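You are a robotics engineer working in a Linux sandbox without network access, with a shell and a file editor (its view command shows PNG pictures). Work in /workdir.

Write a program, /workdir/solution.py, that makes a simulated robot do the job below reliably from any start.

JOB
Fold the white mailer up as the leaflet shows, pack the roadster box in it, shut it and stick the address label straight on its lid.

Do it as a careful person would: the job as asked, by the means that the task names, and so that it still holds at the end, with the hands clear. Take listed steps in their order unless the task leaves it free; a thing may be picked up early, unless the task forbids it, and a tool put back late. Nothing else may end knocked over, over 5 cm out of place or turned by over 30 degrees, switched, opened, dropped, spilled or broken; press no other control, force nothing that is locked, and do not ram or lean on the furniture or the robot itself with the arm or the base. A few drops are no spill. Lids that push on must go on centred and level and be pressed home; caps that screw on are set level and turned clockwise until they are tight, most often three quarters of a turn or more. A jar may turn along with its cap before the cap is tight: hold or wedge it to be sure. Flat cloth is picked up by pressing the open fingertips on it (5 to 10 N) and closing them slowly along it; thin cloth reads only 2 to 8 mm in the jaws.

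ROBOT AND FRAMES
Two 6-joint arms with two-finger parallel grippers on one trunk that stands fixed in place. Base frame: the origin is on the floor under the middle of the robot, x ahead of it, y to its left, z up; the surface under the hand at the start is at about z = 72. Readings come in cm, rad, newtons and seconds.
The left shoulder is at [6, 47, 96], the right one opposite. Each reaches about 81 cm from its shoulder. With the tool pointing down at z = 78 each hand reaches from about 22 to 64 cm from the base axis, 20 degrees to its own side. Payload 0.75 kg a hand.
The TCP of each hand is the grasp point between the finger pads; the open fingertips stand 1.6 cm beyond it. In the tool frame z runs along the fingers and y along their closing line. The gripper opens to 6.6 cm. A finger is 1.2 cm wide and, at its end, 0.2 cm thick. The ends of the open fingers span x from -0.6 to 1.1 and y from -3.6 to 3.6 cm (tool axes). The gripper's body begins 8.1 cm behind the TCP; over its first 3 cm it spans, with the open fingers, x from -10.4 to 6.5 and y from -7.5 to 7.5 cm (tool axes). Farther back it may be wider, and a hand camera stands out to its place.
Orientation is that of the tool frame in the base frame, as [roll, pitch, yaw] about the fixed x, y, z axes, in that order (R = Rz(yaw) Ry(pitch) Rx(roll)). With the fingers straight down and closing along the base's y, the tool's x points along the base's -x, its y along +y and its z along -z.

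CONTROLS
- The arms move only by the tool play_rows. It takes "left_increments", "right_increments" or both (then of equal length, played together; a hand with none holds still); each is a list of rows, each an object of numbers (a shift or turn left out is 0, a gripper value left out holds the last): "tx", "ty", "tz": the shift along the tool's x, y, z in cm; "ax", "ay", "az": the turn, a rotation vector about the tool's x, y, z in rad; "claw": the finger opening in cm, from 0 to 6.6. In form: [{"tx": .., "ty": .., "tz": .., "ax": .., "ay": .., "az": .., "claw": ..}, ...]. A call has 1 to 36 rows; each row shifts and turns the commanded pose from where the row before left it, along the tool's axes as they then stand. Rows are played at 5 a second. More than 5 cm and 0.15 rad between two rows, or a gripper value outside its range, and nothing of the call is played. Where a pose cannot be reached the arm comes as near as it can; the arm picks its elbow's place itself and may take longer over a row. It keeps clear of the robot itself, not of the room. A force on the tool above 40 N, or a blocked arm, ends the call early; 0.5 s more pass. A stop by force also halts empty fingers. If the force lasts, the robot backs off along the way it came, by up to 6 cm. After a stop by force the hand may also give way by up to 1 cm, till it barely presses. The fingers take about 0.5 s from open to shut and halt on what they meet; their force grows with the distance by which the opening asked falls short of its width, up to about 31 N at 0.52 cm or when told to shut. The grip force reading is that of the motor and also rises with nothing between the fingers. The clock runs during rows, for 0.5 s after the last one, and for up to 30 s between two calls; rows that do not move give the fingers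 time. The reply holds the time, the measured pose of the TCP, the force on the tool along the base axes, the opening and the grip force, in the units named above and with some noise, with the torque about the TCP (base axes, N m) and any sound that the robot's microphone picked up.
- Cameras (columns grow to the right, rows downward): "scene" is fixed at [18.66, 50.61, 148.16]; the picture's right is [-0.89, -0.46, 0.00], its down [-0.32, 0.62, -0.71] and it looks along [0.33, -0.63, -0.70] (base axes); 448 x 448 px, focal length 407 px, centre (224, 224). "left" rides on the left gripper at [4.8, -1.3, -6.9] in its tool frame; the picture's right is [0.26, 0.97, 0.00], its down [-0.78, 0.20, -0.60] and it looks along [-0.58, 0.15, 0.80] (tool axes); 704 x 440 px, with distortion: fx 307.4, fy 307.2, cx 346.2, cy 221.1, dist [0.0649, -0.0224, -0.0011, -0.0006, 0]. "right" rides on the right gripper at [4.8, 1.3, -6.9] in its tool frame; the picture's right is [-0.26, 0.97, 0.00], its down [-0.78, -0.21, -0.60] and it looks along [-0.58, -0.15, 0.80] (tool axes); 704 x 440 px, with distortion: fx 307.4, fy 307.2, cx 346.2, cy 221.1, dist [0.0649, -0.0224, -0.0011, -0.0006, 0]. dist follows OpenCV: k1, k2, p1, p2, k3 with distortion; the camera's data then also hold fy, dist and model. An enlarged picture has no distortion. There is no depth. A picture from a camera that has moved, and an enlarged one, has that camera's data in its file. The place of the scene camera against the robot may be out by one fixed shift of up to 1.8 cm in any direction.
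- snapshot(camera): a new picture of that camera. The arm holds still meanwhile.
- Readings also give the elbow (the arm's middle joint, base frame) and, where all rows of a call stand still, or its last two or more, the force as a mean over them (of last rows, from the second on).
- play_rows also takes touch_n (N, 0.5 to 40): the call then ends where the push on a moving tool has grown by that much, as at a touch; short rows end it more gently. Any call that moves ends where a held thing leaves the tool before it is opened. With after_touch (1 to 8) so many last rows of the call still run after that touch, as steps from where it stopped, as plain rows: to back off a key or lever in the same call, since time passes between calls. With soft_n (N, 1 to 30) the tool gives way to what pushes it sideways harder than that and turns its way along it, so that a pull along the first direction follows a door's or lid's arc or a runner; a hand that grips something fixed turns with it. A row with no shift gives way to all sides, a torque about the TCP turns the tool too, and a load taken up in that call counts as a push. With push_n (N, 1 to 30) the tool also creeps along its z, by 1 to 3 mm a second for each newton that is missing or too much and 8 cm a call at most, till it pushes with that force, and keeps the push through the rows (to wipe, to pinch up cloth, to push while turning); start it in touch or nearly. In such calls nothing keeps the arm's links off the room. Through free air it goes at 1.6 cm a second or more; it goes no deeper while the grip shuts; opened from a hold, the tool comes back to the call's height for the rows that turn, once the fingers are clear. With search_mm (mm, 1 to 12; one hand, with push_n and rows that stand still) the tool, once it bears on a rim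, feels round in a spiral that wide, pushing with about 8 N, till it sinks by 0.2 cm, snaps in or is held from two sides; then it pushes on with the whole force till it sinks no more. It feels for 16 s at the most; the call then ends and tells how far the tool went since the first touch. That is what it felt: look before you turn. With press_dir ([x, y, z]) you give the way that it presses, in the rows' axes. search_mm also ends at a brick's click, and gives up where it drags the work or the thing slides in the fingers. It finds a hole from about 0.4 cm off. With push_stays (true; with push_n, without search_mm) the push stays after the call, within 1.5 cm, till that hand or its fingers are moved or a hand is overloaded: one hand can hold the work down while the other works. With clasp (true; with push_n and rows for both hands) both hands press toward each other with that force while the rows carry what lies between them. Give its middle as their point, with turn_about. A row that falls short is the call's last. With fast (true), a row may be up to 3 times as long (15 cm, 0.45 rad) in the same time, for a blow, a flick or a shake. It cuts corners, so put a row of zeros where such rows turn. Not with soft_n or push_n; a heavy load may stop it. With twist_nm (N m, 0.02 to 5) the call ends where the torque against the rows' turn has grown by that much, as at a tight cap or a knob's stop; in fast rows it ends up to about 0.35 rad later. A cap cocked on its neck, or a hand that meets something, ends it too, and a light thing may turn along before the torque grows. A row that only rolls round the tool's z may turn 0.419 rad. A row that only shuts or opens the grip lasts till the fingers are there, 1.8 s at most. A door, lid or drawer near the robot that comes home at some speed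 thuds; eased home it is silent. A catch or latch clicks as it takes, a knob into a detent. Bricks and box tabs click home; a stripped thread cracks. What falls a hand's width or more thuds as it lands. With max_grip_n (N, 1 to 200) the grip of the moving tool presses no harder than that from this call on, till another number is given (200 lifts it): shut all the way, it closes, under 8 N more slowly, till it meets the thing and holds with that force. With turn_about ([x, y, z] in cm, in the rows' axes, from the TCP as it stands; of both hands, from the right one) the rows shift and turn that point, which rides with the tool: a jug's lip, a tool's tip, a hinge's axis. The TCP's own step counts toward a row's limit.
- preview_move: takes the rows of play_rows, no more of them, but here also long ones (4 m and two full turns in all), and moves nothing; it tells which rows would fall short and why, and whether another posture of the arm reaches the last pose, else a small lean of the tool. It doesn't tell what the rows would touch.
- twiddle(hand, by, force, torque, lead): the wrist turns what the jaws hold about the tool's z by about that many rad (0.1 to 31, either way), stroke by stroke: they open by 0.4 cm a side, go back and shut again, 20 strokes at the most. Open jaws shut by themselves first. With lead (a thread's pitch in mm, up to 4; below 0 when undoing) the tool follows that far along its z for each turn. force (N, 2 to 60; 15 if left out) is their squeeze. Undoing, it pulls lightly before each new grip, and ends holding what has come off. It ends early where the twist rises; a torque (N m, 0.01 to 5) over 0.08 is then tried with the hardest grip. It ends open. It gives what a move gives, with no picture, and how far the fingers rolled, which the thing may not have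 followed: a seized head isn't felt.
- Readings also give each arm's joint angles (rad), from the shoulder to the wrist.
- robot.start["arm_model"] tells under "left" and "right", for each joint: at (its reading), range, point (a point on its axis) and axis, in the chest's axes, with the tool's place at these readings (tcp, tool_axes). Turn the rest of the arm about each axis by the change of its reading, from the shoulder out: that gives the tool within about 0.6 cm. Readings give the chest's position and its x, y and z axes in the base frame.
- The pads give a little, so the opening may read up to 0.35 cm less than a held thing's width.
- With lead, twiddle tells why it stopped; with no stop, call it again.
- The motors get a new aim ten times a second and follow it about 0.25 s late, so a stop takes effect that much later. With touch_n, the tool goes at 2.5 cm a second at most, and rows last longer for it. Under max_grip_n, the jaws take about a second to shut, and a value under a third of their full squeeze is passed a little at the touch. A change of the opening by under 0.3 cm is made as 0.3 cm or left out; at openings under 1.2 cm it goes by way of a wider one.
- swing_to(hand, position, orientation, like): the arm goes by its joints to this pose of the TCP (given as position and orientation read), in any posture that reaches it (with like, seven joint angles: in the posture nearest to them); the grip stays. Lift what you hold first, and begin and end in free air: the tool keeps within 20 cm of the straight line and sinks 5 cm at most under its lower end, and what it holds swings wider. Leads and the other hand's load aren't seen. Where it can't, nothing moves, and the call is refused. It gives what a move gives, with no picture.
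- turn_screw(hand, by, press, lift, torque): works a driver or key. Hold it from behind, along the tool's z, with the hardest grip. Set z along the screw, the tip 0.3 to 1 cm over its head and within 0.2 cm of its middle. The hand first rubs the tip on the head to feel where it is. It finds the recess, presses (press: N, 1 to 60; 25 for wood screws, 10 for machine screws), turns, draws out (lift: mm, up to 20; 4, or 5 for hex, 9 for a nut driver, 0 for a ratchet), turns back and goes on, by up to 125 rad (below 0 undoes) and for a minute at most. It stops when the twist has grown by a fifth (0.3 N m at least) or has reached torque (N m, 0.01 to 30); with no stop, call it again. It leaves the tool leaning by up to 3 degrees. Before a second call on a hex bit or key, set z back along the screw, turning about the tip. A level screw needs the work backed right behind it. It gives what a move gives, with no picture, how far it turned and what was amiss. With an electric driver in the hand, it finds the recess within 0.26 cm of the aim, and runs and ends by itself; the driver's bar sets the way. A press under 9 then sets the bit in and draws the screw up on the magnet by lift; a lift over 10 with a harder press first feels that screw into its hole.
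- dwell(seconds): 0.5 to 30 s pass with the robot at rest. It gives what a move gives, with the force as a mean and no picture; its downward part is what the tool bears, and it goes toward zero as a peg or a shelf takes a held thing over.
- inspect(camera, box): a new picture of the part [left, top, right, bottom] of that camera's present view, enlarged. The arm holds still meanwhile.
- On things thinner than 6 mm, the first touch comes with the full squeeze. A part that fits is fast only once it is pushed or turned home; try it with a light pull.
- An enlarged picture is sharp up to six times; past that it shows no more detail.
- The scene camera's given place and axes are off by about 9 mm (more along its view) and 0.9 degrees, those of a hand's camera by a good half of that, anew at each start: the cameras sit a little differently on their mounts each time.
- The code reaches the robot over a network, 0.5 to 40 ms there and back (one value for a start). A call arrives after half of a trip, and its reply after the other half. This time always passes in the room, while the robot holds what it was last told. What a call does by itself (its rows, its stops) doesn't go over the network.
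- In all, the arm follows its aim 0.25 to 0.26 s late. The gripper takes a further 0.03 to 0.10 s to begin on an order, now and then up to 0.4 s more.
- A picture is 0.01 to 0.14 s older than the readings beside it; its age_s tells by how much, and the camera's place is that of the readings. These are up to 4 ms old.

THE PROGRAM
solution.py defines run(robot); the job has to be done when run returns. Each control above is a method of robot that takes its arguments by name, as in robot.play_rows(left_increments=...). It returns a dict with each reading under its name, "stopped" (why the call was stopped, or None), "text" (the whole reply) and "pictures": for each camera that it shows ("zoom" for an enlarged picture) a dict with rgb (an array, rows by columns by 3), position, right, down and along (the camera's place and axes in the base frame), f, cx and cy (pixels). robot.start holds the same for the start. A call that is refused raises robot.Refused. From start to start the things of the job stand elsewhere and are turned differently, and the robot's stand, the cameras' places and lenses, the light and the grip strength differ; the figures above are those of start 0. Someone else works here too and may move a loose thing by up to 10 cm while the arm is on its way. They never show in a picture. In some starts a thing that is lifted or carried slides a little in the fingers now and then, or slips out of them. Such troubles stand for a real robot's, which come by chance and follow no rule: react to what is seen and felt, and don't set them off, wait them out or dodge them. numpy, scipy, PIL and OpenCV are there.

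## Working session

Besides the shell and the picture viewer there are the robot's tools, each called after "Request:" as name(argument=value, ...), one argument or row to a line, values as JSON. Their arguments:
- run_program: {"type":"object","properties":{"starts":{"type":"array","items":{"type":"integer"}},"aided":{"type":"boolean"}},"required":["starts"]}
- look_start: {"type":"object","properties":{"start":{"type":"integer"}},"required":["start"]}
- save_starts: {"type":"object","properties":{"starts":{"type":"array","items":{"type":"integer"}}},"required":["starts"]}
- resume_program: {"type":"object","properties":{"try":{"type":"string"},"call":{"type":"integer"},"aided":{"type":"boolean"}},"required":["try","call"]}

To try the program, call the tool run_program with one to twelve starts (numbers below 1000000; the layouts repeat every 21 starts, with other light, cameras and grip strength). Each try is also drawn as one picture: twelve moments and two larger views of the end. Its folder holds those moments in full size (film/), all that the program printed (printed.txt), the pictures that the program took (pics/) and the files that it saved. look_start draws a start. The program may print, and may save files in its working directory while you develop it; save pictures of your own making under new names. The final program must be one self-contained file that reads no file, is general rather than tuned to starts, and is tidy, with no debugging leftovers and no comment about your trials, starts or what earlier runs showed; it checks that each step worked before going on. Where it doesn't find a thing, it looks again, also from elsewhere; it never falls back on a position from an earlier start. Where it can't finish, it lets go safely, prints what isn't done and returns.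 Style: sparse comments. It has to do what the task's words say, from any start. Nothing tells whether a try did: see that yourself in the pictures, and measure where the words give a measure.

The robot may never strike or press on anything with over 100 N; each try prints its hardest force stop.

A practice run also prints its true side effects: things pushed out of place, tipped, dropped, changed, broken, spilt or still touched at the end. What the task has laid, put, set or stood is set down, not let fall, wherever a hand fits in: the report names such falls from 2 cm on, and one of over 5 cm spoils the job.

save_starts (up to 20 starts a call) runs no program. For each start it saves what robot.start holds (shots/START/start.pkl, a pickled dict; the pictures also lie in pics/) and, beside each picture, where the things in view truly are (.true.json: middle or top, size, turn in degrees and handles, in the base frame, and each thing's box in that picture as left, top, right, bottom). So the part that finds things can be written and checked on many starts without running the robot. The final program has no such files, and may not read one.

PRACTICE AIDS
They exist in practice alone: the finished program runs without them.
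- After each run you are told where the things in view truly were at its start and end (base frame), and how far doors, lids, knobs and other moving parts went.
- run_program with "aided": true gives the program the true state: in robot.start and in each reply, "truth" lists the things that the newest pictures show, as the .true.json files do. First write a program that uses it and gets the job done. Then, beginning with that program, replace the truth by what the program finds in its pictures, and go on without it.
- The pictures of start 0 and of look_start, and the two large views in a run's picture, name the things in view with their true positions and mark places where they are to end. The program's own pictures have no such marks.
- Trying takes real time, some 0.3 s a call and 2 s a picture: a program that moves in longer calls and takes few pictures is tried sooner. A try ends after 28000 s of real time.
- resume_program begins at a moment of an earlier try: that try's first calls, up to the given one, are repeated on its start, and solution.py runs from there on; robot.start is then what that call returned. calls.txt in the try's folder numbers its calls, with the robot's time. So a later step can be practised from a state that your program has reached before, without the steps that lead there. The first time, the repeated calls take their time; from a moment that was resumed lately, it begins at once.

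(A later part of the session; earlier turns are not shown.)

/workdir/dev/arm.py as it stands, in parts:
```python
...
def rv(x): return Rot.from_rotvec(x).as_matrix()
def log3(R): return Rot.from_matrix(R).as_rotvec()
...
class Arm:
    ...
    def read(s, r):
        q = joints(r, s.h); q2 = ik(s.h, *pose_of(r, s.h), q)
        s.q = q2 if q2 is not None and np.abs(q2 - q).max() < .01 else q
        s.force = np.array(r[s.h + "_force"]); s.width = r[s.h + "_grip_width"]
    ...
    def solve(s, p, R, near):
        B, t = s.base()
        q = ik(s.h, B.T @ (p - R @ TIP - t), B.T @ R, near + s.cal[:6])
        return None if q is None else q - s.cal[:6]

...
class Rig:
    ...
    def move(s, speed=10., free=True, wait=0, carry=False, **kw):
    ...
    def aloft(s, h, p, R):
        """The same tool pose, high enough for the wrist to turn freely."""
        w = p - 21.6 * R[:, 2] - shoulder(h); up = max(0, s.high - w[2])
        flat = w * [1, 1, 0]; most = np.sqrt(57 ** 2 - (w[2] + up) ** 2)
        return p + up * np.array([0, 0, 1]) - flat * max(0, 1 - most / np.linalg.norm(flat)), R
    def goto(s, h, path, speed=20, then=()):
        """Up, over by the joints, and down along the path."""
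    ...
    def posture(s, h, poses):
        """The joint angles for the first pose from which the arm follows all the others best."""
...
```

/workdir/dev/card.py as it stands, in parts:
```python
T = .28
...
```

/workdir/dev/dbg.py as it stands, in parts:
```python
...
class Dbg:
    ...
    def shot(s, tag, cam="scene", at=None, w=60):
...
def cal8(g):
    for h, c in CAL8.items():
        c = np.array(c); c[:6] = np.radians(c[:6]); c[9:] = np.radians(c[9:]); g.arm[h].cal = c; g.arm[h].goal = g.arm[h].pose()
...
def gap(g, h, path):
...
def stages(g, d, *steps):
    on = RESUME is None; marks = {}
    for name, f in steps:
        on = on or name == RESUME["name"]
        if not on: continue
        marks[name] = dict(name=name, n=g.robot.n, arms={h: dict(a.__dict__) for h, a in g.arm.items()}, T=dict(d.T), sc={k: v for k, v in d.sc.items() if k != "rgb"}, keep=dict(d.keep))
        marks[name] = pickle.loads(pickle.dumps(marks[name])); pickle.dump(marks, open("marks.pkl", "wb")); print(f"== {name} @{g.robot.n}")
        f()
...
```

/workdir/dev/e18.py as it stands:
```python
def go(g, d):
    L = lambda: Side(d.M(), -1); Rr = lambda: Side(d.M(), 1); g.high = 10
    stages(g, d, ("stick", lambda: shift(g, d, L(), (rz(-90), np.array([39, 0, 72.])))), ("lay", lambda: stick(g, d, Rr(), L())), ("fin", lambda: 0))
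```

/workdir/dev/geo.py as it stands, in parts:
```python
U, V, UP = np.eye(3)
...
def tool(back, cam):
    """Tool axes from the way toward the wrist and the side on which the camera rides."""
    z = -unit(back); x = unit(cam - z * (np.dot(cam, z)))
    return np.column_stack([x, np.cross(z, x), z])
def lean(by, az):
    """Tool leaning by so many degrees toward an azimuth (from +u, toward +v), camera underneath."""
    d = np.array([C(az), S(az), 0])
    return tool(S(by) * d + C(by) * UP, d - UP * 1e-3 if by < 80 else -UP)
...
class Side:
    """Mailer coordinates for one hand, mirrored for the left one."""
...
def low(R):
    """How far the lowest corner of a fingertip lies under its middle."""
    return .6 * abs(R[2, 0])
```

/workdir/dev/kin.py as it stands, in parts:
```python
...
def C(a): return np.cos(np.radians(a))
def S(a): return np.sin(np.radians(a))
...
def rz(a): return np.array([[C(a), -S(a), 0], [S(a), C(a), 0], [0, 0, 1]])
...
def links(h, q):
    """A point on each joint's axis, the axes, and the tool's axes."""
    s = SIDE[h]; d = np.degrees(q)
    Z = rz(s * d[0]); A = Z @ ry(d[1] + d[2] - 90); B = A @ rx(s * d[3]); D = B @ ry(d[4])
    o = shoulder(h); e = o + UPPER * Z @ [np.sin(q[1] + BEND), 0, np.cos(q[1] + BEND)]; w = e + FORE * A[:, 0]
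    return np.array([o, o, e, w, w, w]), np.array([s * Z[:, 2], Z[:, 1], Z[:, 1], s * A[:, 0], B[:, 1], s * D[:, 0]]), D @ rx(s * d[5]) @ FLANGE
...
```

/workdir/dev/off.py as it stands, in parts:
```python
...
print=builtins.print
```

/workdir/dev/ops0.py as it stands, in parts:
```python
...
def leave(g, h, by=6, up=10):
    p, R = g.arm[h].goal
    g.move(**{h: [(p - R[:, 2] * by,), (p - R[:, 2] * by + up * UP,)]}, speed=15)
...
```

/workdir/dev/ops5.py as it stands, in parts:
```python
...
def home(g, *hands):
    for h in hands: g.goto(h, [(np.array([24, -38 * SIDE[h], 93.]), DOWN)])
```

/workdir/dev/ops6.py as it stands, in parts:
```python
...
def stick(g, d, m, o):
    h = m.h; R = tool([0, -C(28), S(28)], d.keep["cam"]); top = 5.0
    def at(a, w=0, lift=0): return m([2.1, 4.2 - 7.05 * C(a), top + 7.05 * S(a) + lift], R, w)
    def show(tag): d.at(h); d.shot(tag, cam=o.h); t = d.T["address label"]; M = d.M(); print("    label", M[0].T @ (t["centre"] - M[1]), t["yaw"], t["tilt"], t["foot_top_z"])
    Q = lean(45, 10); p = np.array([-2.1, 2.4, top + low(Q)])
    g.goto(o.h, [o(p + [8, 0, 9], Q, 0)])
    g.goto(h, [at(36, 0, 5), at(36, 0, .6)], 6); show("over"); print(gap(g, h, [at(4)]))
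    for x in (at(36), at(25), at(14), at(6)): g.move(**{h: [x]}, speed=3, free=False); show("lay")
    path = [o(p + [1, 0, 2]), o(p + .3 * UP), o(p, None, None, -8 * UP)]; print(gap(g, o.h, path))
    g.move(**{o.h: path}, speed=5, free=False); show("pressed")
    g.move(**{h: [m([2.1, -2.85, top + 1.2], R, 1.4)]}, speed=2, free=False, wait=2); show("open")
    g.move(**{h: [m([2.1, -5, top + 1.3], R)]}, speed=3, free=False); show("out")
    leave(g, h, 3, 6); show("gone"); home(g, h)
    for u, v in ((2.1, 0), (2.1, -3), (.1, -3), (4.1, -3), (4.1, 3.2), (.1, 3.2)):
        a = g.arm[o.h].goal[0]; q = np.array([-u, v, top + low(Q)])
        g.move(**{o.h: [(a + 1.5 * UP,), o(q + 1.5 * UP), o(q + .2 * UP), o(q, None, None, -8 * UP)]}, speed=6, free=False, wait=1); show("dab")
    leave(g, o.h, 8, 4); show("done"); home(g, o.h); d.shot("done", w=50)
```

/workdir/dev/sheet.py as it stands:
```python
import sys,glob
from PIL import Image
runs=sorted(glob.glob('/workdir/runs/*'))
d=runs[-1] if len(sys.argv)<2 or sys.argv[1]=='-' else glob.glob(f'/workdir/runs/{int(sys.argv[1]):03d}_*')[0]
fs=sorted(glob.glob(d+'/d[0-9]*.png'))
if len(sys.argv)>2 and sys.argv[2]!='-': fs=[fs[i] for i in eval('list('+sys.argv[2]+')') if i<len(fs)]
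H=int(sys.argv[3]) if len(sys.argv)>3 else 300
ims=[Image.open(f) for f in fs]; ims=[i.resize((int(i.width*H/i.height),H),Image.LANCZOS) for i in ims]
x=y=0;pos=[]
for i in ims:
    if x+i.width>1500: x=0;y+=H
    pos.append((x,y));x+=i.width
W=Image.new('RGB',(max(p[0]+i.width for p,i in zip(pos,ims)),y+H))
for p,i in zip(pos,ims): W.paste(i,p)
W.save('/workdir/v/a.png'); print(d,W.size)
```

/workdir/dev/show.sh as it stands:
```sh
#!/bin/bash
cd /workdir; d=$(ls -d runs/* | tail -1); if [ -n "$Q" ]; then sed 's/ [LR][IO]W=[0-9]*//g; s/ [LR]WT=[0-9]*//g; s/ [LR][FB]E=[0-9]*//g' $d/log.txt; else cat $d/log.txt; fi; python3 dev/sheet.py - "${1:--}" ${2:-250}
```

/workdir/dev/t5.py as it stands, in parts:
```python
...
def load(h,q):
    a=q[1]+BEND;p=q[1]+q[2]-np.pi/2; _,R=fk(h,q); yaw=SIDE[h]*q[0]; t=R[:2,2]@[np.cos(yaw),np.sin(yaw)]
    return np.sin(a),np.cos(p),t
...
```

```bash
cd /workdir/dev; cat off.py; tail -5 ../runs/095_start8/printed.txt; tail -8 ../runs/095_start8/calls.txt | cut -c1-250; cat ../runs/094_start8/log.txt | cut -c1-260; python3 -c "
import pickle,numpy as np
np.set_printoptions(precision=2,suppress=True)
m=pickle.load(open('../runs/095_start8/marks.pkl','rb'))['lay']
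for h in m['arms']: print(h,m['arms'][h]['q'],m['arms'][h]['goal'])
print(m['keep'])"
```

```text
import os,builtins
os.chdir('/tmp')
for f in "kin arm geo card dbg ops0 ops1 ops2".split(): exec(open(f'/workdir/dev/{f}.py').read())
print=builtins.print
    return self._answer()
           ~~~~~~~~~~~~^^
Refused: it found no way there; nothing moved
412 582.9 s play_rows
413 584.7 s play_rows
414 584.7 s snapshot
415 585.7 s swing_to
416 587.2 s swing_to
417 588.4 s play_rows
418 589.2 s swing_to
419 590.4 s swing_to
== end @385
[1. 0. 0.] [ 0.37  0.46  2.59  0.15 -1.06 -1.56]
[-1. -0. -0.] [ 0.34  0.46  2.59  0.13 -1.06  1.58]
[0] before: BW=91 LIW=90 LWT=89 LID=91 RBE=89 RIW=88 RLW=95 ROW=89 RWT=91 TF=88 M=[34.1, 0.9, 72.1] -96.0 t0
     r tip [34.29 19.46  7.41] err [ 0.07 -0.08 -0.09] F [ 0.3 -3.2  2.3] w 2.48
[1] around: BW=91 LIW=90 LWT=89 LID=91 RBE=89 RIW=88 RLW=95 ROW=89 RWT=91 M=[34.1, 0.9, 72.1] -96.0 t0
     r tip [34.18 19.84  8.01] err [-0.04  0.3   0.51] F [  4.7 -11.3  16.7] w 0.21
[2] pinched: BW=91 LIW=90 LWT=89 LID=91 RBE=89 RIW=88 RLW=95 ROW=89 RWT=91 M=[34.1, 0.9, 72.1] -96.0 t0
[3] pinched: BW=91 LIW=90 LWT=89 LID=91 RBE=89 RIW=88 RLW=95 ROW=89 RWT=91 M=[34.1, 0.9, 72.1] -96.0 t0
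     r tip [34.34 19.71  8.58] err [0.15 0.08 0.08] F [-1.   1.5 -4.7] w 0.0
[4] lift: BW=91 LIW=90 LWT=89 LID=91 RBE=89 RIW=88 RLW=95 ROW=89 RWT=91 M=[34.1, 0.9, 72.1] -96.0 t0
[5] lift: BW=91 LIW=90 LWT=89 LID=91 RBE=89 RIW=88 RLW=95 ROW=89 RWT=91 M=[34.1, 0.9, 72.1] -96.0 t0
{'name': 'address label', 'centre': [53.1, -34.7, 80.1], 'size': [6.0, 8.0, 0.0], 'yaw': -78.0, 'tilt': 1, 'foot_top_z': [79.5, 80.7]}
     r tip [34.27 19.97  9.89] err [ 0.2  -0.05 -0.11] F [ 0.  -1.1 -4.8] w 0.0
[6] lift: BW=91 LIW=90 LWT=89 LID=91 RBE=89 RIW=88 RLW=95 ROW=89 RWT=91 M=[34.1, 0.9, 72.1] -96.0 t0
[7] lift: BW=91 LIW=90 LWT=89 LID=91 RBE=89 RIW=88 RLW=95 ROW=89 RWT=91 M=[34.1, 0.9, 72.1] -96.0 t0
{'name': 'address label', 'centre': [53.2, -34.6, 80.8], 'size': [6.0, 8.0, 0.0], 'yaw': -78.0, 'tilt': 17, 'foot_top_z': [79.5, 82.0]}
     r tip [34.01 20.57 12.5 ] err [0.09 0.07 0.  ] F [ 1.  -1.2 -4.6] w 0.0
[8] lift: BW=91 LIW=90 LWT=89 LID=91 RBE=89 RIW=88 RLW=95 ROW=89 RWT=91 M=[34.1, 0.9, 72.1] -96.0 t0
[9] lift: BW=91 LIW=90 LWT=89 LID=91 RBE=89 RIW=88 RLW=95 ROW=89 RWT=91 M=[34.1, 0.9, 72.1] -96.0 t0
{'name': 'address label', 'centre': [53.6, -34.5, 82.7], 'size': [6.0, 8.0, 0.0], 'yaw': -78.0, 'tilt': 29, 'foot_top_z': [80.7, 84.6]}
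     r tip [34.21 19.51 16.44] err [-0.01 -0.03 -0.06] F [-1.9  3.5 -4.4] w 0.0
[10] lift: BW=91 LIW=90 LWT=89 LID=91 RBE=89 RIW=88 RLW=95 ROW=89 RWT=91 M=[34.1, 0.9, 72.1] -96.0 t0
[11] lift: BW=91 LIW=90 LWT=89 LID=91 RBE=89 RIW=88 RLW=95 ROW=89 RWT=91 M=[34.1, 0.9, 72.1] -96.0 t0
{'name': 'address label', 'centre': [52.5, -34.6, 86.6], 'size': [6.0, 8.0, 0.0], 'yaw': -78.0, 'tilt': 30, 'foot_top_z': [84.6, 88.6]}
== stick @406
left [ 0.82  0.67  1.3   0.41  0.93 -0.89] (array([39.  ,  1.  , 83.21]), array([[-0.  ,  1.  ,  0.  ],
       [ 0.94,  0.  , -0.34],
       [-0.34,  0.  , -0.94]]))
right [ 0.34  0.21  2.46  0.19 -0.68 -1.64] (array([ 49.96, -35.17,  88.5 ]), array([[ 0.19, -0.41,  0.89],
       [-0.98, -0.08,  0.17],
       [ 0.  , -0.91, -0.42]]))
{'f': {'BW': 91.1, 'LID': 0, 'TF': 0}, 'cam': array([1., 0., 0.])}
```

```bash
cd /workdir/dev; cat > /tmp/t.py <<'E'
exec(open('/workdir/dev/off.py').read())
m_=pickle.load(open('/workdir/runs/095_start8/marks.pkl','rb'))['lay']
st=pickle.load(open('/workdir/shots/8/start.pkl','rb'))
class R_: start=st
g=Rig(R_); cal8(g)
for h,a in g.arm.items(): a.__dict__.update(m_['arms'][h])
for M in ((rz(-92),np.array([38.8,-.2,72])),(rz(-65),np.array([40,-8,72])),(rz(-65),np.array([38,0,72]))):
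    m=Side(M,1); R=tool([0,-C(28),S(28)],U)
    P=m([2.1,-1.5,14],R); q=g.posture('right',[P]); print(P[0],q, links('right',q)[0][3], g.aloft('right',*P[:2])[0])
    a=g.arm['right']; q=a.q; p0,R0=a.goal
    for k in np.linspace(0,1,6):
        q=a.solve(p0+(P[0]-p0)*k, R0@rv(log3(R0.T@P[1])*k), q); print('   ',q)
E
python3 /tmp/t.py
```

```text
[37.23 -2.25 86.  ] [ 1.33  0.71  1.55 -1.32  1.1   0.59] [17.34 -1.09 95.86] [37.23 -2.25 95.86]
    [ 0.34  0.21  2.45  0.18 -0.68 -1.64]
    [ 0.64  0.25  2.41  0.67 -0.73 -1.87]
    [ 0.89  0.32  2.29  1.07 -0.8  -2.07]
    [ 1.08  0.42  2.1   1.39 -0.89 -2.24]
    [ 1.23  0.55  1.85  1.64 -1.   -2.39]
    [ 1.33  0.71  1.55  1.82 -1.12 -2.55]
[ 39.53 -10.54  86.  ] [ 1.08  0.4   2.19 -2.2   0.67  1.09] [ 21.53 -18.05  95.87] [ 39.53 -10.54  95.86]
    [ 0.34  0.21  2.45  0.18 -0.68 -1.64]
    [ 0.51  0.23  2.46  0.36 -0.7  -1.73]
    [ 0.68  0.25  2.43  0.52 -0.71 -1.81]
    [ 0.83  0.29  2.37  0.68 -0.71 -1.89]
    [ 0.97  0.34  2.29  0.82 -0.71 -1.97]
    [ 1.08  0.4   2.19  0.95 -0.7  -2.06]
[37.53 -2.54 86.  ] [ 1.22  0.52  1.93 -1.89  0.69  0.84] [ 19.41 -10.07  95.86] [37.53 -2.54 95.86]
    [ 0.34  0.21  2.45  0.18 -0.68 -1.64]
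    [ 0.57  0.23  2.44  0.44 -0.7  -1.77]
    [ 0.79  0.28  2.37  0.69 -0.72 -1.89]
    [ 0.97  0.34  2.26  0.9  -0.72 -2.02]
    [ 1.11  0.43  2.11  1.08 -0.72 -2.15]
    [ 1.22  0.52  1.93  1.26 -0.72 -2.3 ]
```

```bash
cd /workdir/dev; python3 - <<'E'
s=open('ops6.py').read()
s=s.replace('g.goto(h, [at(36, 0, 5), at(36, 0, .6)], 6);','g.move(**{h: [at(36, 0, 7), at(36, 0, 3)]}, speed=12); g.move(**{h: [at(36, 0, .6)]}, speed=6);')
open('ops6.py','w').write(s)
E
FROM=95:lay ./mk.sh ops0.py ops1.py ops2.py ops3.py ops4.py ops5.py ops6.py e18.py
```

```text
try 095_start8 call 414
```

Request:
resume_program(
  try="095_start8",
  call=414,
  aided=true,
)

```text
start 8: the program ran to its end; ended at 605 s after 23 calls; force stops 0; side effects: parcel label is still touched; picture: runs/096_start8/film.png
truly, at the start (base frame, cm): white mailer middle [37.9, -1.5, 72.1], turned -85.0 degrees; roadster box middle [53.6, 31.9, 73.7], turned 41.0 degrees; white mailer inside top [38.3, -1.5, 72.3], turned -85.0 degrees; address label middle [52.9, -34.6, 79.5], turned -79.0 degrees; white mailer left outer wall middle [36.9, 9.7, 72.1], turned to -0.0 degrees (shut 90.0, open 0.0); white mailer left wall top middle [36.6, 12.4, 72.1], turned to 0.0 degrees (shut 90.0, open 0.0); white mailer left front ear middle [29.4, 8.5, 72.1], turned to -0.0 degrees (shut 90.0, open 0.0); white mailer left inner wall middle [36.4, 15.1, 72.1], turned to 0.0 degrees (shut 90.0, open 0.0); white mailer left back ear middle [44.4, 9.9, 72.1], turned to 0.0 degrees (shut 90.0, open 0.0); white mailer right front ear middle [31.3, -12.9, 72.1], turned to -0.0 degrees (shut 90.0, open 0.0); white mailer front wall middle [30.3, -2.2, 72.1], turned to 0.0 degrees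 (shut 90.0, open 0.0); white mailer right outer wall middle [38.9, -12.7, 72.1], turned to -0.0 degrees (shut 90.0, open 0.0); white mailer right wall top middle [39.1, -15.4, 72.1], turned to 0.0 degrees (shut 90.0, open 0.0); white mailer right inner wall middle [39.4, -18.1, 72.1], turned to 0.0 degrees (shut 90.0, open 0.0); white mailer back wall middle [45.5, -0.8, 72.1], turned to -0.0 degrees (shut 90.0, open 0.0); white mailer left lid wing middle [52.2, 9.2, 72.1], turned to 0.0 degrees (shut 90.0, open 0.0)
truly, at the end (base frame, cm): white mailer middle [38.8, -0.2, 72.1], turned -92.0 degrees; address label middle [34.4, -1.1, 78.7], turned -95.0 degrees; white mailer lid middle [38.9, -0.2, 76.7], turned to 91.5 degrees (shut 90.0, open 0.0); white mailer tuck flap middle [33.8, 0.0, 74.4], turned to 87.9 degrees (shut 90.0, open 0.0); white mailer front wall middle [33.5, 0.0, 74.5], turned to 89.4 degrees (shut 90.0, open 0.0); white mailer right lid wing middle [38.5, -7.7, 75.0], turned to 94.6 degrees (shut 90.0, open 0.0); white mailer right wall top middle [38.5, -8.7, 76.9], turned to 90.7 degrees (shut 90.0, open 0.0); white mailer back wall middle [44.0, -0.4, 74.6], turned to 91.1 degrees (shut 90.0, open 0.0); white mailer right inner wall middle [38.5, -8.3, 74.6], turned to 88.5 degrees (shut 90.0, open 0.0); white mailer left wall top middle [39.2, 8.3, 77.0], turned to 88.9 degrees (shut 90.0, open 0.0); white mailer right outer wall middle [38.4, -9.0, 74.6], turned to 89.4 degrees (shut 90.0, open 0.0); white mailer left inner wall middle [39.2, 7.9, 74.6], turned to 90.3 degrees (shut 90.0, open 0.0); white mailer left outer wall middle [39.2, 8.7, 74.6], turned to 89.4 degrees (shut 90.0, open 0.0); label feeder middle [57.1, -33.7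, 75.7], turned -79.0 degrees; mailer leaflet middle [79.8, -14.0, 85.3], turned -88.0 degrees
truly, parts that move: white mailer left outer wall turns from 90 (shut) to 0 (open) degrees: -0 at the start, -0 to 89.4 on the way, 89.4 at the end; white mailer left wall top turns from 90 (shut) to 0 (open) degrees: 0 at the start, 0 to 88.9 on the way, 88.9 at the end; white mailer left front ear turns from 90 (shut) to 0 (open) degrees: -0 at the start, -0 to -0 on the way, -0 at the end; white mailer left inner wall turns from 90 (shut) to 0 (open) degrees: 0 at the start, 0 to 90.3 on the way, 90.3 at the end; white mailer left back ear turns from 90 (shut) to 0 (open) degrees: 0 at the start, 0 to 0 on the way, 0 at the end; white mailer right front ear turns from 90 (shut) to 0 (open) degrees: -0 at the start, -0 to -0 on the way, -0 at the end; white mailer front wall turns from 90 (shut) to 0 (open) degrees: 0 at the start, 0 to 89.4 on the way, 89.4 at the end; white mailer right outer wall turns from 90 (shut) to 0 (open) degrees: -0 at the start, -0 to 89.4 on the way, 89.4 at the end
```

```bash
cd /workdir; Q=1 dev/show.sh - 230 | cut -c1-220
```

```text
== lay @414
     r tip [ 2.1  -1.66  9.73] err [ 0.   -0.15 -0.01] F [ 5.8 -0.5  2.9] w 0.0
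[0] over: BW=91 FW=89 LID=92 TF=88
    label [2.   1.02 7.9 ] -95.0 35 [77.7, 82.1]
stand -6.5 gap 10.3 body z 2.8 feeder 33.8 q4..6 [ 1.9 -1.2 -2.4] [ 1.9 -1.2 -2.4]
     r tip [ 2.06 -1.62  9.17] err [-0.04 -0.11  0.02] F [5.8 0.  2. ] w 0.0
[1] lay: BW=91 FW=89 LID=92 TF=88
    label [1.91 1.   7.3 ] -95.0 34 [77.2, 81.5]
  ! 424 right hand out of reach, approached as far as the arm can: row 3 (row 3: the arm would meet the robot's body; short by 0.5 cm and 0.0 rad)
     r tip [ 2.   -1.93  8.41] err [-0.1   0.26  0.43] F [6.6 1.2 3.6] w 0.0
[2] lay: BW=91 FW=89 LID=92 TF=88
    label [1.83 0.8  6.8 ] -94.0 30 [76.8, 80.8]
  ! 426 right hand out of reach, approached as far as the arm can: row 1 (row 1: the arm would meet the robot's body; short by 0.5 cm and 0.0 rad)
     r tip [ 1.97 -1.94  8.41] err [-0.13  0.7   1.7 ] F [5.  0.2 2.3] w 0.0
[3] lay: BW=91 FW=89 LID=92 TF=88
    label [1.83 0.8  6.8 ] -94.0 30 [76.8, 80.8]
  ! 428 right hand out of reach, approached as far as the arm can: row 1 (row 1: the arm would meet the robot's body; short by 0.5 cm and 0.0 rad)
     r tip [ 1.96 -1.94  8.41] err [-0.14  0.87  2.67] F [ 6.2 -0.   3.1] w 0.0
[4] lay: BW=91 FW=89 LID=92 TF=88
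    label [1.83 0.8  6.8 ] -94.0 30 [76.8, 80.8]
stand 12.7 gap 4.5 body z 6.3 feeder 30.8 q4..6 [ 1.2  0.8 -1.9] [ 1.2  0.8 -1.9]
     r tip [ 2.06 -1.96  8.08] err [-0.04  0.85  2.34] F [ 2.5  3.5 -3.1] w 0.0
[5] pressed: BW=91 FW=89 LID=92 TF=88
    label [1.86 0.5  6.6 ] -95.0 61 [76.8, 80.5]
     r tip [ 2.17 -2.1   8.9 ] err [0.07 0.75 2.7 ] F [-6.9 -0.3 -3.4] w 1.36
[6] open: BW=91 FW=89 LID=92 TF=88
    label [1.96 0.51 6.7 ] -95.0 38 [76.7, 80.6]
  ! 434 right hand out of reach, approached as far as the arm can: row 1 (row 1: the arm would meet the robot's body; short by 0.6 cm and 0.0 rad)
STOPPED the right hand did not get there 
     l tip [2.15 1.99 5.19] err [ 0.05 -0.41 -0.23] F [ 2.   1.4 12.6] w 0.0
     r tip [ 2.19 -2.09  8.92] err [0.09 2.91 2.62] F [-6.8 -0.  -2.8] w 1.36
[7] stop: BW=91 FW=89 LID=92 RLW=95 TF=88 M=[38.8, -0.2, 72.1] -92.0 t0
[8] stop: BW=91 FW=89 LID=92 RLW=95 TF=88 M=[38.8, -0.2, 72.1] -92.0 t0
[9] stop: BW=91 FW=89 LID=92 RLW=95 TF=88 M=[38.8, -0.2, 72.1] -92.0 t0
/workdir/runs/096_start8 (1472, 690)
```

View /workdir/v/a.png

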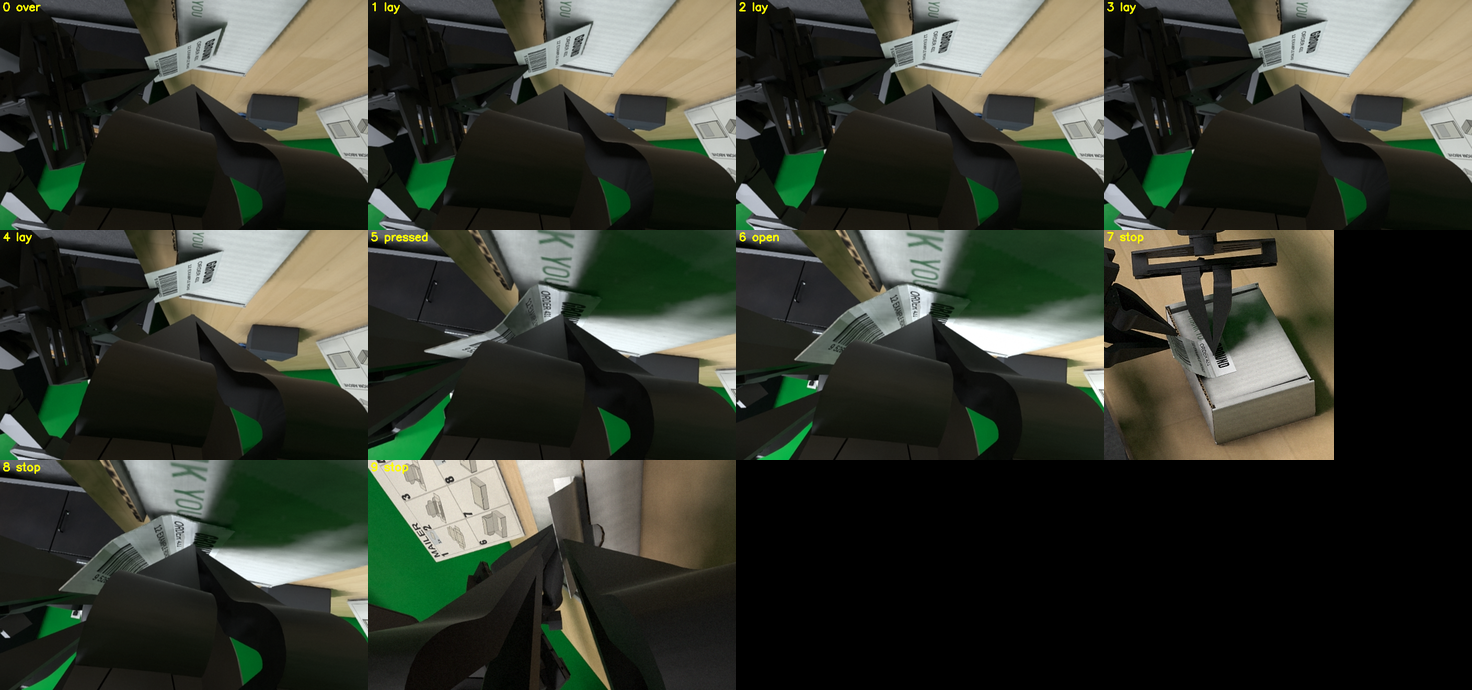

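```bash
cd /workdir/dev; cat >> ops6.py <<'E'
def stick(g, d, m, o):
    h = m.h; R = tool([0, -C(45), S(45)], d.keep["cam"]); top = 4.85
    def at(v, z, w=0): return m([2.1, v, top + z], R, w)
    def show(tag): d.at(h); d.shot(tag, cam=o.h); t = d.T["address label"]; M = d.M(); print("    label", M[0].T @ (t["centre"] - M[1]), t["yaw"], t["tilt"], t["foot_top_z"])
    Q = lean(45, -20); p = np.array([-2.1, 2.4, top + low(Q)])
    g.goto(o.h, [o(p + [8, 0, 7], Q, 0)])
    g.move(**{h: [at(-.3, 12), at(-.3, 8)]}, speed=12); g.move(**{h: [at(-.3, 6)]}, speed=6); show("over"); print(gap(g, h, [at(-2.5, 1)]))
    for x in (at(-.3, 5.4), at(-1.2, 4.2), at(-2.0, 2.7), at(-2.6, 1.2)): g.move(**{h: [x]}, speed=3, free=False); show("lay")
    path = [o(p + [1, 0, 2]), o(p + .3 * UP), o(p, None, None, -8 * UP)]; print(gap(g, o.h, path))
    g.move(**{o.h: path}, speed=5, free=False); show("pressed")
    g.move(**{h: [at(-2.6, 1.4, 1.4)]}, speed=2, free=False, wait=2); show("open")
    g.move(**{h: [at(-4, 1.4, 1.4)]}, speed=3, free=False); show("out")
    g.move(**{h: [at(-5.5, 1.6, 1.4)]}, speed=3, free=False); show("out")
    leave(g, h, 3, 6); show("gone")
    for u, v in ((2.1, 0), (2.1, -3), (.1, -3), (4.1, -3), (4.1, 3.2), (.1, 3.2)):
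        a = g.arm[o.h].goal[0]; q = np.array([-u, v, top + low(Q)])
        g.move(**{o.h: [(a + 1.5 * UP,), o(q + 1.5 * UP), o(q + .2 * UP), o(q, None, None, -8 * UP)]}, speed=6, free=False, wait=1); show("dab")
    leave(g, o.h, 8, 4); show("done"); home(g, o.h); d.shot("done", w=50)
E
FROM=95:lay ./mk.sh ops0.py ops1.py ops2.py ops3.py ops4.py ops5.py ops6.py e18.py
```

```text
try 095_start8 call 414
```

Request:
resume_program(
  try="095_start8",
  call=414,
  aided=true,
)

```text
start 8: the program ran to its end; ended at 609 s after 27 calls; force stops 0; side effects: parcel label is still touched; picture: runs/097_start8/film.png
truly, at the start (base frame, cm): white mailer middle [37.9, -1.5, 72.1], turned -85.0 degrees; roadster box middle [53.6, 31.9, 73.7], turned 41.0 degrees; white mailer inside top [38.3, -1.5, 72.3], turned -85.0 degrees; address label middle [52.9, -34.6, 79.5], turned -79.0 degrees; white mailer left outer wall middle [36.9, 9.7, 72.1], turned to -0.0 degrees (shut 90.0, open 0.0); white mailer left wall top middle [36.6, 12.4, 72.1], turned to 0.0 degrees (shut 90.0, open 0.0); white mailer left front ear middle [29.4, 8.5, 72.1], turned to -0.0 degrees (shut 90.0, open 0.0); white mailer left inner wall middle [36.4, 15.1, 72.1], turned to 0.0 degrees (shut 90.0, open 0.0); white mailer left back ear middle [44.4, 9.9, 72.1], turned to 0.0 degrees (shut 90.0, open 0.0); white mailer right front ear middle [31.3, -12.9, 72.1], turned to -0.0 degrees (shut 90.0, open 0.0); white mailer front wall middle [30.3, -2.2, 72.1], turned to 0.0 degrees (shut 90.0, open 0.0); white mailer right outer wall middle [38.9, -12.7, 72.1], turned to -0.0 degrees (shut 90.0, open 0.0); white mailer right wall top middle [39.1, -15.4, 72.1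], turned to 0.0 degrees (shut 90.0, open 0.0); white mailer right inner wall middle [39.4, -18.1, 72.1], turned to 0.0 degrees (shut 90.0, open 0.0); white mailer back wall middle [45.5, -0.8, 72.1], turned to -0.0 degrees (shut 90.0, open 0.0); white mailer left lid wing middle [52.2, 9.2, 72.1], turned to 0.0 degrees (shut 90.0, open 0.0)
truly, at the end (base frame, cm): white mailer middle [38.8, -0.5, 72.1], turned -93.0 degrees; address label middle [34.2, -1.6, 77.0], turned -95.0 degrees; white mailer lid middle [38.8, -0.5, 76.7], turned to 91.5 degrees (shut 90.0, open 0.0); white mailer tuck flap middle [33.8, -0.2, 74.4], turned to 87.9 degrees (shut 90.0, open 0.0); white mailer front wall middle [33.5, -0.2, 74.5], turned to 89.3 degrees (shut 90.0, open 0.0); white mailer right lid wing middle [38.4, -8.0, 75.0], turned to 94.6 degrees (shut 90.0, open 0.0); white mailer back wall middle [43.9, -0.8, 74.6], turned to 91.1 degrees (shut 90.0, open 0.0); white mailer right wall top middle [38.3, -9.0, 76.9], turned to 90.7 degrees (shut 90.0, open 0.0); white mailer left wall top middle [39.2, 8.0, 77.0], turned to 88.9 degrees (shut 90.0, open 0.0); white mailer right inner wall middle [38.3, -8.6, 74.6], turned to 88.5 degrees (shut 90.0, open 0.0); white mailer left inner wall middle [39.2, 7.7, 74.6], turned to 90.3 degrees (shut 90.0, open 0.0); white mailer right outer wall middle [38.3, -9.3, 74.6], turned to 89.4 degrees (shut 90.0, open 0.0); white mailer left outer wall middle [39.2, 8.4, 74.6], turned to 89.4 degrees (shut 90.0, open 0.0); label feeder middle [57.1, -33.7, 75.7], turned -79.0 degrees
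truly, parts that move: white mailer left outer wall turns from 90 (shut) to 0 (open) degrees: -0 at the start, -0 to 89.4 on the way, 89.4 at the end; white mailer left wall top turns from 90 (shut) to 0 (open) degrees: 0 at the start, 0 to 88.9 on the way, 88.9 at the end; white mailer left front ear turns from 90 (shut) to 0 (open) degrees: -0 at the start, -0 to -0 on the way, -0 at the end; white mailer left inner wall turns from 90 (shut) to 0 (open) degrees: 0 at the start, 0 to 90.3 on the way, 90.3 at the end; white mailer left back ear turns from 90 (shut) to 0 (open) degrees: 0 at the start, 0 to 0 on the way, 0 at the end; white mailer right front ear turns from 90 (shut) to 0 (open) degrees: -0 at the start, -0 to -0 on the way, -0 at the end; white mailer front wall turns from 90 (shut) to 0 (open) degrees: 0 at the start, 0 to 89.4 on the way, 89.3 at the end; white mailer right outer wall turns from 90 (shut) to 0 (open) degrees: -0 at the start, -0 to 89.4 on the way, 89.4 at the end
```

```bash
cd /workdir; Q=1 dev/show.sh - 230 | cut -c1-220 | grep -v "^\["
```

```text
== lay @414
     r tip [ 2.26 -0.48 10.68] err [ 0.16 -0.18 -0.17] F [-1.1 -0.9  2.3] w 0.0
    label [2.14 1.63 8.2 ] -95.0 50 [77.2, 83.3]
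stand 0.5 gap 2.1 body z 6.4 feeder 32.5 q4..6 [ 2.2 -1.1 -2.6] [ 2.2 -1.1 -2.6]
     r tip [ 2.16 -0.45 10.17] err [ 0.06 -0.15 -0.08] F [-1.7  0.8  1.8] w 0.0
    label [2.03 1.72 7.8 ] -94.0 48 [76.8, 82.8]
     r tip [ 2.15 -1.25  9.01] err [ 0.05 -0.05 -0.04] F [-1.6  0.9  1.9] w 0.0
    label [1.96 1.41 7.2 ] -94.0 35 [76.9, 81.6]
     r tip [ 2.14 -2.    7.53] err [ 0.04 -0.   -0.02] F [-1.9 -0.2  1.3] w 0.0
    label [2.02 0.92 6.5 ] -95.0 21 [76.8, 80.2]
  ! 428 right hand out of reach, approached as far as the arm can: row 1 (row 1: the arm would meet the robot's body; short by 0.4 cm and 0.0 rad)
     r tip [ 2.21 -2.08  7.27] err [0.11 0.52 1.22] F [ 0.5 -0.2  2.8] w 0.0
    label [2.02 0.92 6.4 ] -95.0 19 [76.9, 79.9]
stand 8.8 gap 0.2 body z 6.1 feeder 30.8 q4..6 [ 1.7  0.3 -2. ] [ 1.8  0.3 -1.9]
     r tip [ 2.55 -2.16  6.54] err [0.45 0.44 0.49] F [1.4 1.  0. ] w 0.0
    label [2.42 0.86 6.  ] -95.0 8 [76.8, 79.2]
     r tip [ 2.63 -2.13  6.83] err [0.53 0.47 0.58] F [-3.6  1.3 -7.5] w 1.36
    label [2.45 0.56 5.8 ] -95.0 18 [76.7, 78.9]
  ! 434 right hand out of reach, approached as far as the arm can: row 3 (row 3: the arm would meet the robot's body; short by 0.4 cm and 0.0 rad)
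     r tip [ 2.86 -2.47  7.07] err [0.76 1.53 0.82] F [-4.8  3.9 -6.2] w 1.44
    label [2.45 0.56 5.8 ] -95.0 17 [76.7, 78.9]
  ! 436 right hand out of reach, approached as far as the arm can: row 1 (row 1: the arm would meet the robot's body; short by 0.5 cm and 0.0 rad)
     r tip [ 2.87 -2.49  7.08] err [0.77 3.01 0.63] F [-5.2  4.8 -6.3] w 1.4
    label [2.45 0.56 5.8 ] -95.0 17 [76.7, 78.9]
STOPPED the right hand did not get there 
     l tip [1.95 2.35 5.19] err [-0.15 -0.05 -0.09] F [-0.7 -0.7 11.4] w 0.0
     r tip [ 2.12 -5.32 15.69] err [0.02 2.3  1.11] F [ 0.1  0.3 -3.4] w 1.4
/workdir/runs/097_start8 (1472, 690)
```

View /workdir/v/a.png

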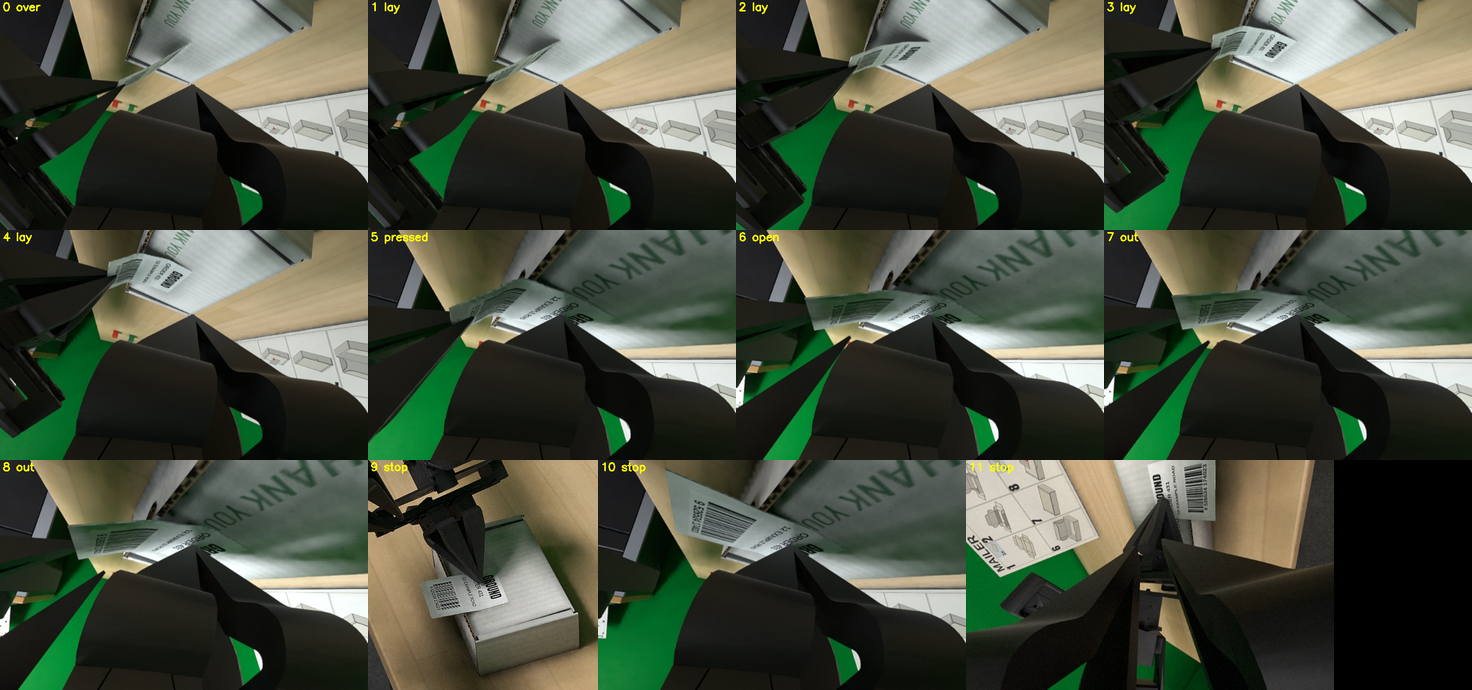

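```bash
cd /workdir/dev; cat > e18.py <<'E'
def go(g, d):
    L = lambda: Side(d.M(), -1); Rr = lambda: Side(d.M(), 1); g.high = 10
    d.M = lambda: (rz(-92), np.array([38.8, -.2, 72]))
    stages(g, d, ("lay", lambda: stick(g, d, Rr(), L())), ("fin", lambda: 0))
E
sed -i 's/Q = lean(45, -20); p/Q = lean(50, 15); p/' ops6.py
FROM=95:lay ./mk.sh ops0.py ops1.py ops2.py ops3.py ops4.py ops5.py ops6.py e18.py
```

```text
try 095_start8 call 414
```

Request:
resume_program(
  try="095_start8",
  call=414,
  aided=true,
)

```text
start 8: the program ran to its end; ended at 632 s after 43 calls; force stops 0; side effects: none; picture: runs/098_start8/film.png
truly, at the start (base frame, cm): white mailer middle [37.9, -1.5, 72.1], turned -85.0 degrees; roadster box middle [53.6, 31.9, 73.7], turned 41.0 degrees; white mailer inside top [38.3, -1.5, 72.3], turned -85.0 degrees; address label middle [52.9, -34.6, 79.5], turned -79.0 degrees; white mailer left outer wall middle [36.9, 9.7, 72.1], turned to -0.0 degrees (shut 90.0, open 0.0); white mailer left wall top middle [36.6, 12.4, 72.1], turned to 0.0 degrees (shut 90.0, open 0.0); white mailer left front ear middle [29.4, 8.5, 72.1], turned to -0.0 degrees (shut 90.0, open 0.0); white mailer left inner wall middle [36.4, 15.1, 72.1], turned to 0.0 degrees (shut 90.0, open 0.0); white mailer left back ear middle [44.4, 9.9, 72.1], turned to 0.0 degrees (shut 90.0, open 0.0); white mailer right front ear middle [31.3, -12.9, 72.1], turned to -0.0 degrees (shut 90.0, open 0.0); white mailer front wall middle [30.3, -2.2, 72.1], turned to 0.0 degrees (shut 90.0, open 0.0); white mailer right outer wall middle [38.9, -12.7, 72.1], turned to -0.0 degrees (shut 90.0, open 0.0); white mailer right wall top middle [39.1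, -15.4, 72.1], turned to 0.0 degrees (shut 90.0, open 0.0); white mailer right inner wall middle [39.4, -18.1, 72.1], turned to 0.0 degrees (shut 90.0, open 0.0); white mailer back wall middle [45.5, -0.8, 72.1], turned to -0.0 degrees (shut 90.0, open 0.0); white mailer left lid wing middle [52.2, 9.2, 72.1], turned to 0.0 degrees (shut 90.0, open 0.0)
truly, at the end (base frame, cm): white mailer middle [38.6, -0.1, 72.1], turned -93.0 degrees; white mailer inside top [39.0, -0.1, 72.3], turned -93.0 degrees; address label middle [38.9, -2.1, 76.9], turned -91.0 degrees; white mailer front wall middle [33.3, 0.2, 74.5], turned to 89.4 degrees (shut 90.0, open 0.0); white mailer tuck flap middle [33.6, 0.2, 74.4], turned to 87.9 degrees (shut 90.0, open 0.0); white mailer lid middle [38.6, -0.1, 76.7], turned to 91.5 degrees (shut 90.0, open 0.0); white mailer right wall top middle [38.2, -8.6, 76.9], turned to 90.7 degrees (shut 90.0, open 0.0); white mailer right lid wing middle [38.2, -7.6, 75.0], turned to 94.5 degrees (shut 90.0, open 0.0); white mailer right inner wall middle [38.2, -8.2, 74.6], turned to 88.5 degrees (shut 90.0, open 0.0); white mailer left wall top middle [39.0, 8.5, 77.0], turned to 88.9 degrees (shut 90.0, open 0.0); white mailer right outer wall middle [38.2, -8.9, 74.6], turned to 89.4 degrees (shut 90.0, open 0.0); white mailer left lid wing middle [38.9, 7.7, 75.0], turned to 88.6 degrees (shut 90.0, open 0.0); white mailer left inner wall middle [38.9, 8.1, 74.6], turned to 90.3 degrees (shut 90.0, open 0.0); white mailer left outer wall middle [39.0, 8.8, 74.6], turned to 89.4 degrees (shut 90.0, open 0.0); white mailer back wall middle [43.8, -0.3, 74.6], turned to 91.1 degrees (shut 90.0, open 0.0); label feeder middle [57.1, -33.7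, 75.7], turned -79.0 degrees
truly, parts that move: white mailer left outer wall turns from 90 (shut) to 0 (open) degrees: -0 at the start, -0 to 89.4 on the way, 89.4 at the end; white mailer left wall top turns from 90 (shut) to 0 (open) degrees: 0 at the start, 0 to 88.9 on the way, 88.9 at the end; white mailer left front ear turns from 90 (shut) to 0 (open) degrees: -0 at the start, -0 to -0 on the way, -0 at the end; white mailer left inner wall turns from 90 (shut) to 0 (open) degrees: 0 at the start, 0 to 90.3 on the way, 90.3 at the end; white mailer left back ear turns from 90 (shut) to 0 (open) degrees: 0 at the start, 0 to 0 on the way, 0 at the end; white mailer right front ear turns from 90 (shut) to 0 (open) degrees: -0 at the start, -0 to 89.4 on the way, 89.4 at the end; white mailer front wall turns from 90 (shut) to 0 (open) degrees: 0 at the start, 0 to 89.4 on the way, 89.4 at the end; white mailer right outer wall turns from 90 (shut) to 0 (open) degrees: -0 at the start, -0 to 89.4 on the way, 89.4 at the end
```

```bash
cd /workdir; Q=1 dev/show.sh - 200 | cut -c1-220 | grep -v "^\["
```

```text
== lay @414
     r tip [ 2.21 -0.43 10.68] err [ 0.11 -0.13 -0.17] F [-2.1 -0.4  2.4] w 0.0
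    label [2.04 1.67 8.2 ] -91.0 50 [77.2, 83.3]
stand 5.4 gap 7.2 body z 6.4 feeder 27.9 q4..6 [ 2.1 -0.9 -2.7] [ 2.1 -0.9 -2.7]
     r tip [ 2.2 -0.4 10.1] err [ 0.1  -0.1  -0.15] F [-0.2  0.3  2.1] w 0.0
    label [2.04 1.87 7.9 ] -91.0 44 [77.1, 82.7]
     r tip [ 2.09 -1.19  8.96] err [-0.01  0.01 -0.09] F [-1.4  1.3  1.9] w 0.0
    label [1.95 1.57 7.3 ] -91.0 32 [77.1, 81.5]
     r tip [ 2.12 -2.05  7.46] err [ 0.02 -0.05 -0.09] F [-1.9  0.1  1.3] w 0.0
    label [1.97 0.97 6.6 ] -91.0 18 [77.1, 80.1]
     r tip [ 2.15 -2.47  6.19] err [0.05 0.13 0.14] F [0.4 0.4 3.7] w 0.0
    label [1.98 0.57 5.8 ] -91.0 4 [76.8, 78.8]
stand 17.6 gap 4.2 body z 5.3 feeder 28.1 q4..6 [ 1.2  0.9 -1.9] [ 1.2  0.9 -1.9]
     r tip [ 2.15 -2.48  6.17] err [0.05 0.12 0.12] F [-0.2  2.4  3.5] w 0.0
    label [1.98 0.57 5.8 ] -91.0 3 [76.8, 78.7]
     r tip [ 2.28 -2.72  6.05] err [ 0.18 -0.12 -0.2 ] F [-4.3  1.5 -3.7] w 1.4
    label [1.99 0.27 5.4 ] -91.0 3 [76.8, 77.9]
     r tip [ 2.2  -4.02  6.27] err [ 0.1  -0.02  0.02] F [-6.1  2.3 -3.4] w 1.4
    label [2.   0.17 5.  ] -91.0 3 [76.7, 77.2]
     r tip [ 2.25 -5.48  6.41] err [ 0.15  0.02 -0.04] F [-5.9  1.7 -4. ] w 1.4
    label [2.   0.17 5.  ] -91.0 3 [76.7, 77.2]
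     r tip [ 2.04 -7.74 14.76] err [-0.06 -0.12  0.19] F [-1.5  0.4 -3.1] w 1.4
    label [2.   0.17 5.  ] -91.0 3 [76.7, 77.2]
     r tip [ 1.95 -7.76 15.  ] err [-0.15 -0.14  0.42] F [-0.3  0.9 -3.4] w 1.4
    label [2.   0.17 5.  ] -91.0 3 [76.7, 77.2]
     r tip [ 1.91 -7.75 15.11] err [-0.19 -0.13  0.54] F [-1.8  0.3 -3.3] w 1.4
    label [2.   0.17 5.  ] -91.0 3 [76.7, 77.2]
     r tip [ 1.88 -7.74 15.19] err [-0.22 -0.12  0.62] F [-1.5  0.3 -2.6] w 1.4
    label [2.   0.17 5.  ] -91.0 3 [76.7, 77.2]
     r tip [ 1.87 -7.77 15.27] err [-0.23 -0.15  0.69] F [-1.8  0.  -1.7] w 1.4
    label [2.   0.17 5.  ] -91.0 3 [76.7, 77.2]
     r tip [ 1.82 -7.76 15.35] err [-0.28 -0.14  0.77] F [-1.7  0.5 -2.3] w 1.4
    label [2.   0.17 4.9 ] -91.0 3 [76.7, 77.2]
     r tip [ 1.81 -7.75 15.42] err [-0.29 -0.13  0.85] F [-2.9  0.5 -2.6] w 1.4
    label [2.   0.17 4.9 ] -91.0 3 [76.7, 77.1]
     r tip [ 1.8  -7.75 15.45] err [-0.3  -0.13  0.88] F [-1.9  1.7 -0.9] w 1.4
    label [1.9  0.17 4.9 ] -91.0 3 [76.7, 77.1]
== fin @457
/workdir/runs/098_start8 (1280, 1000)
```

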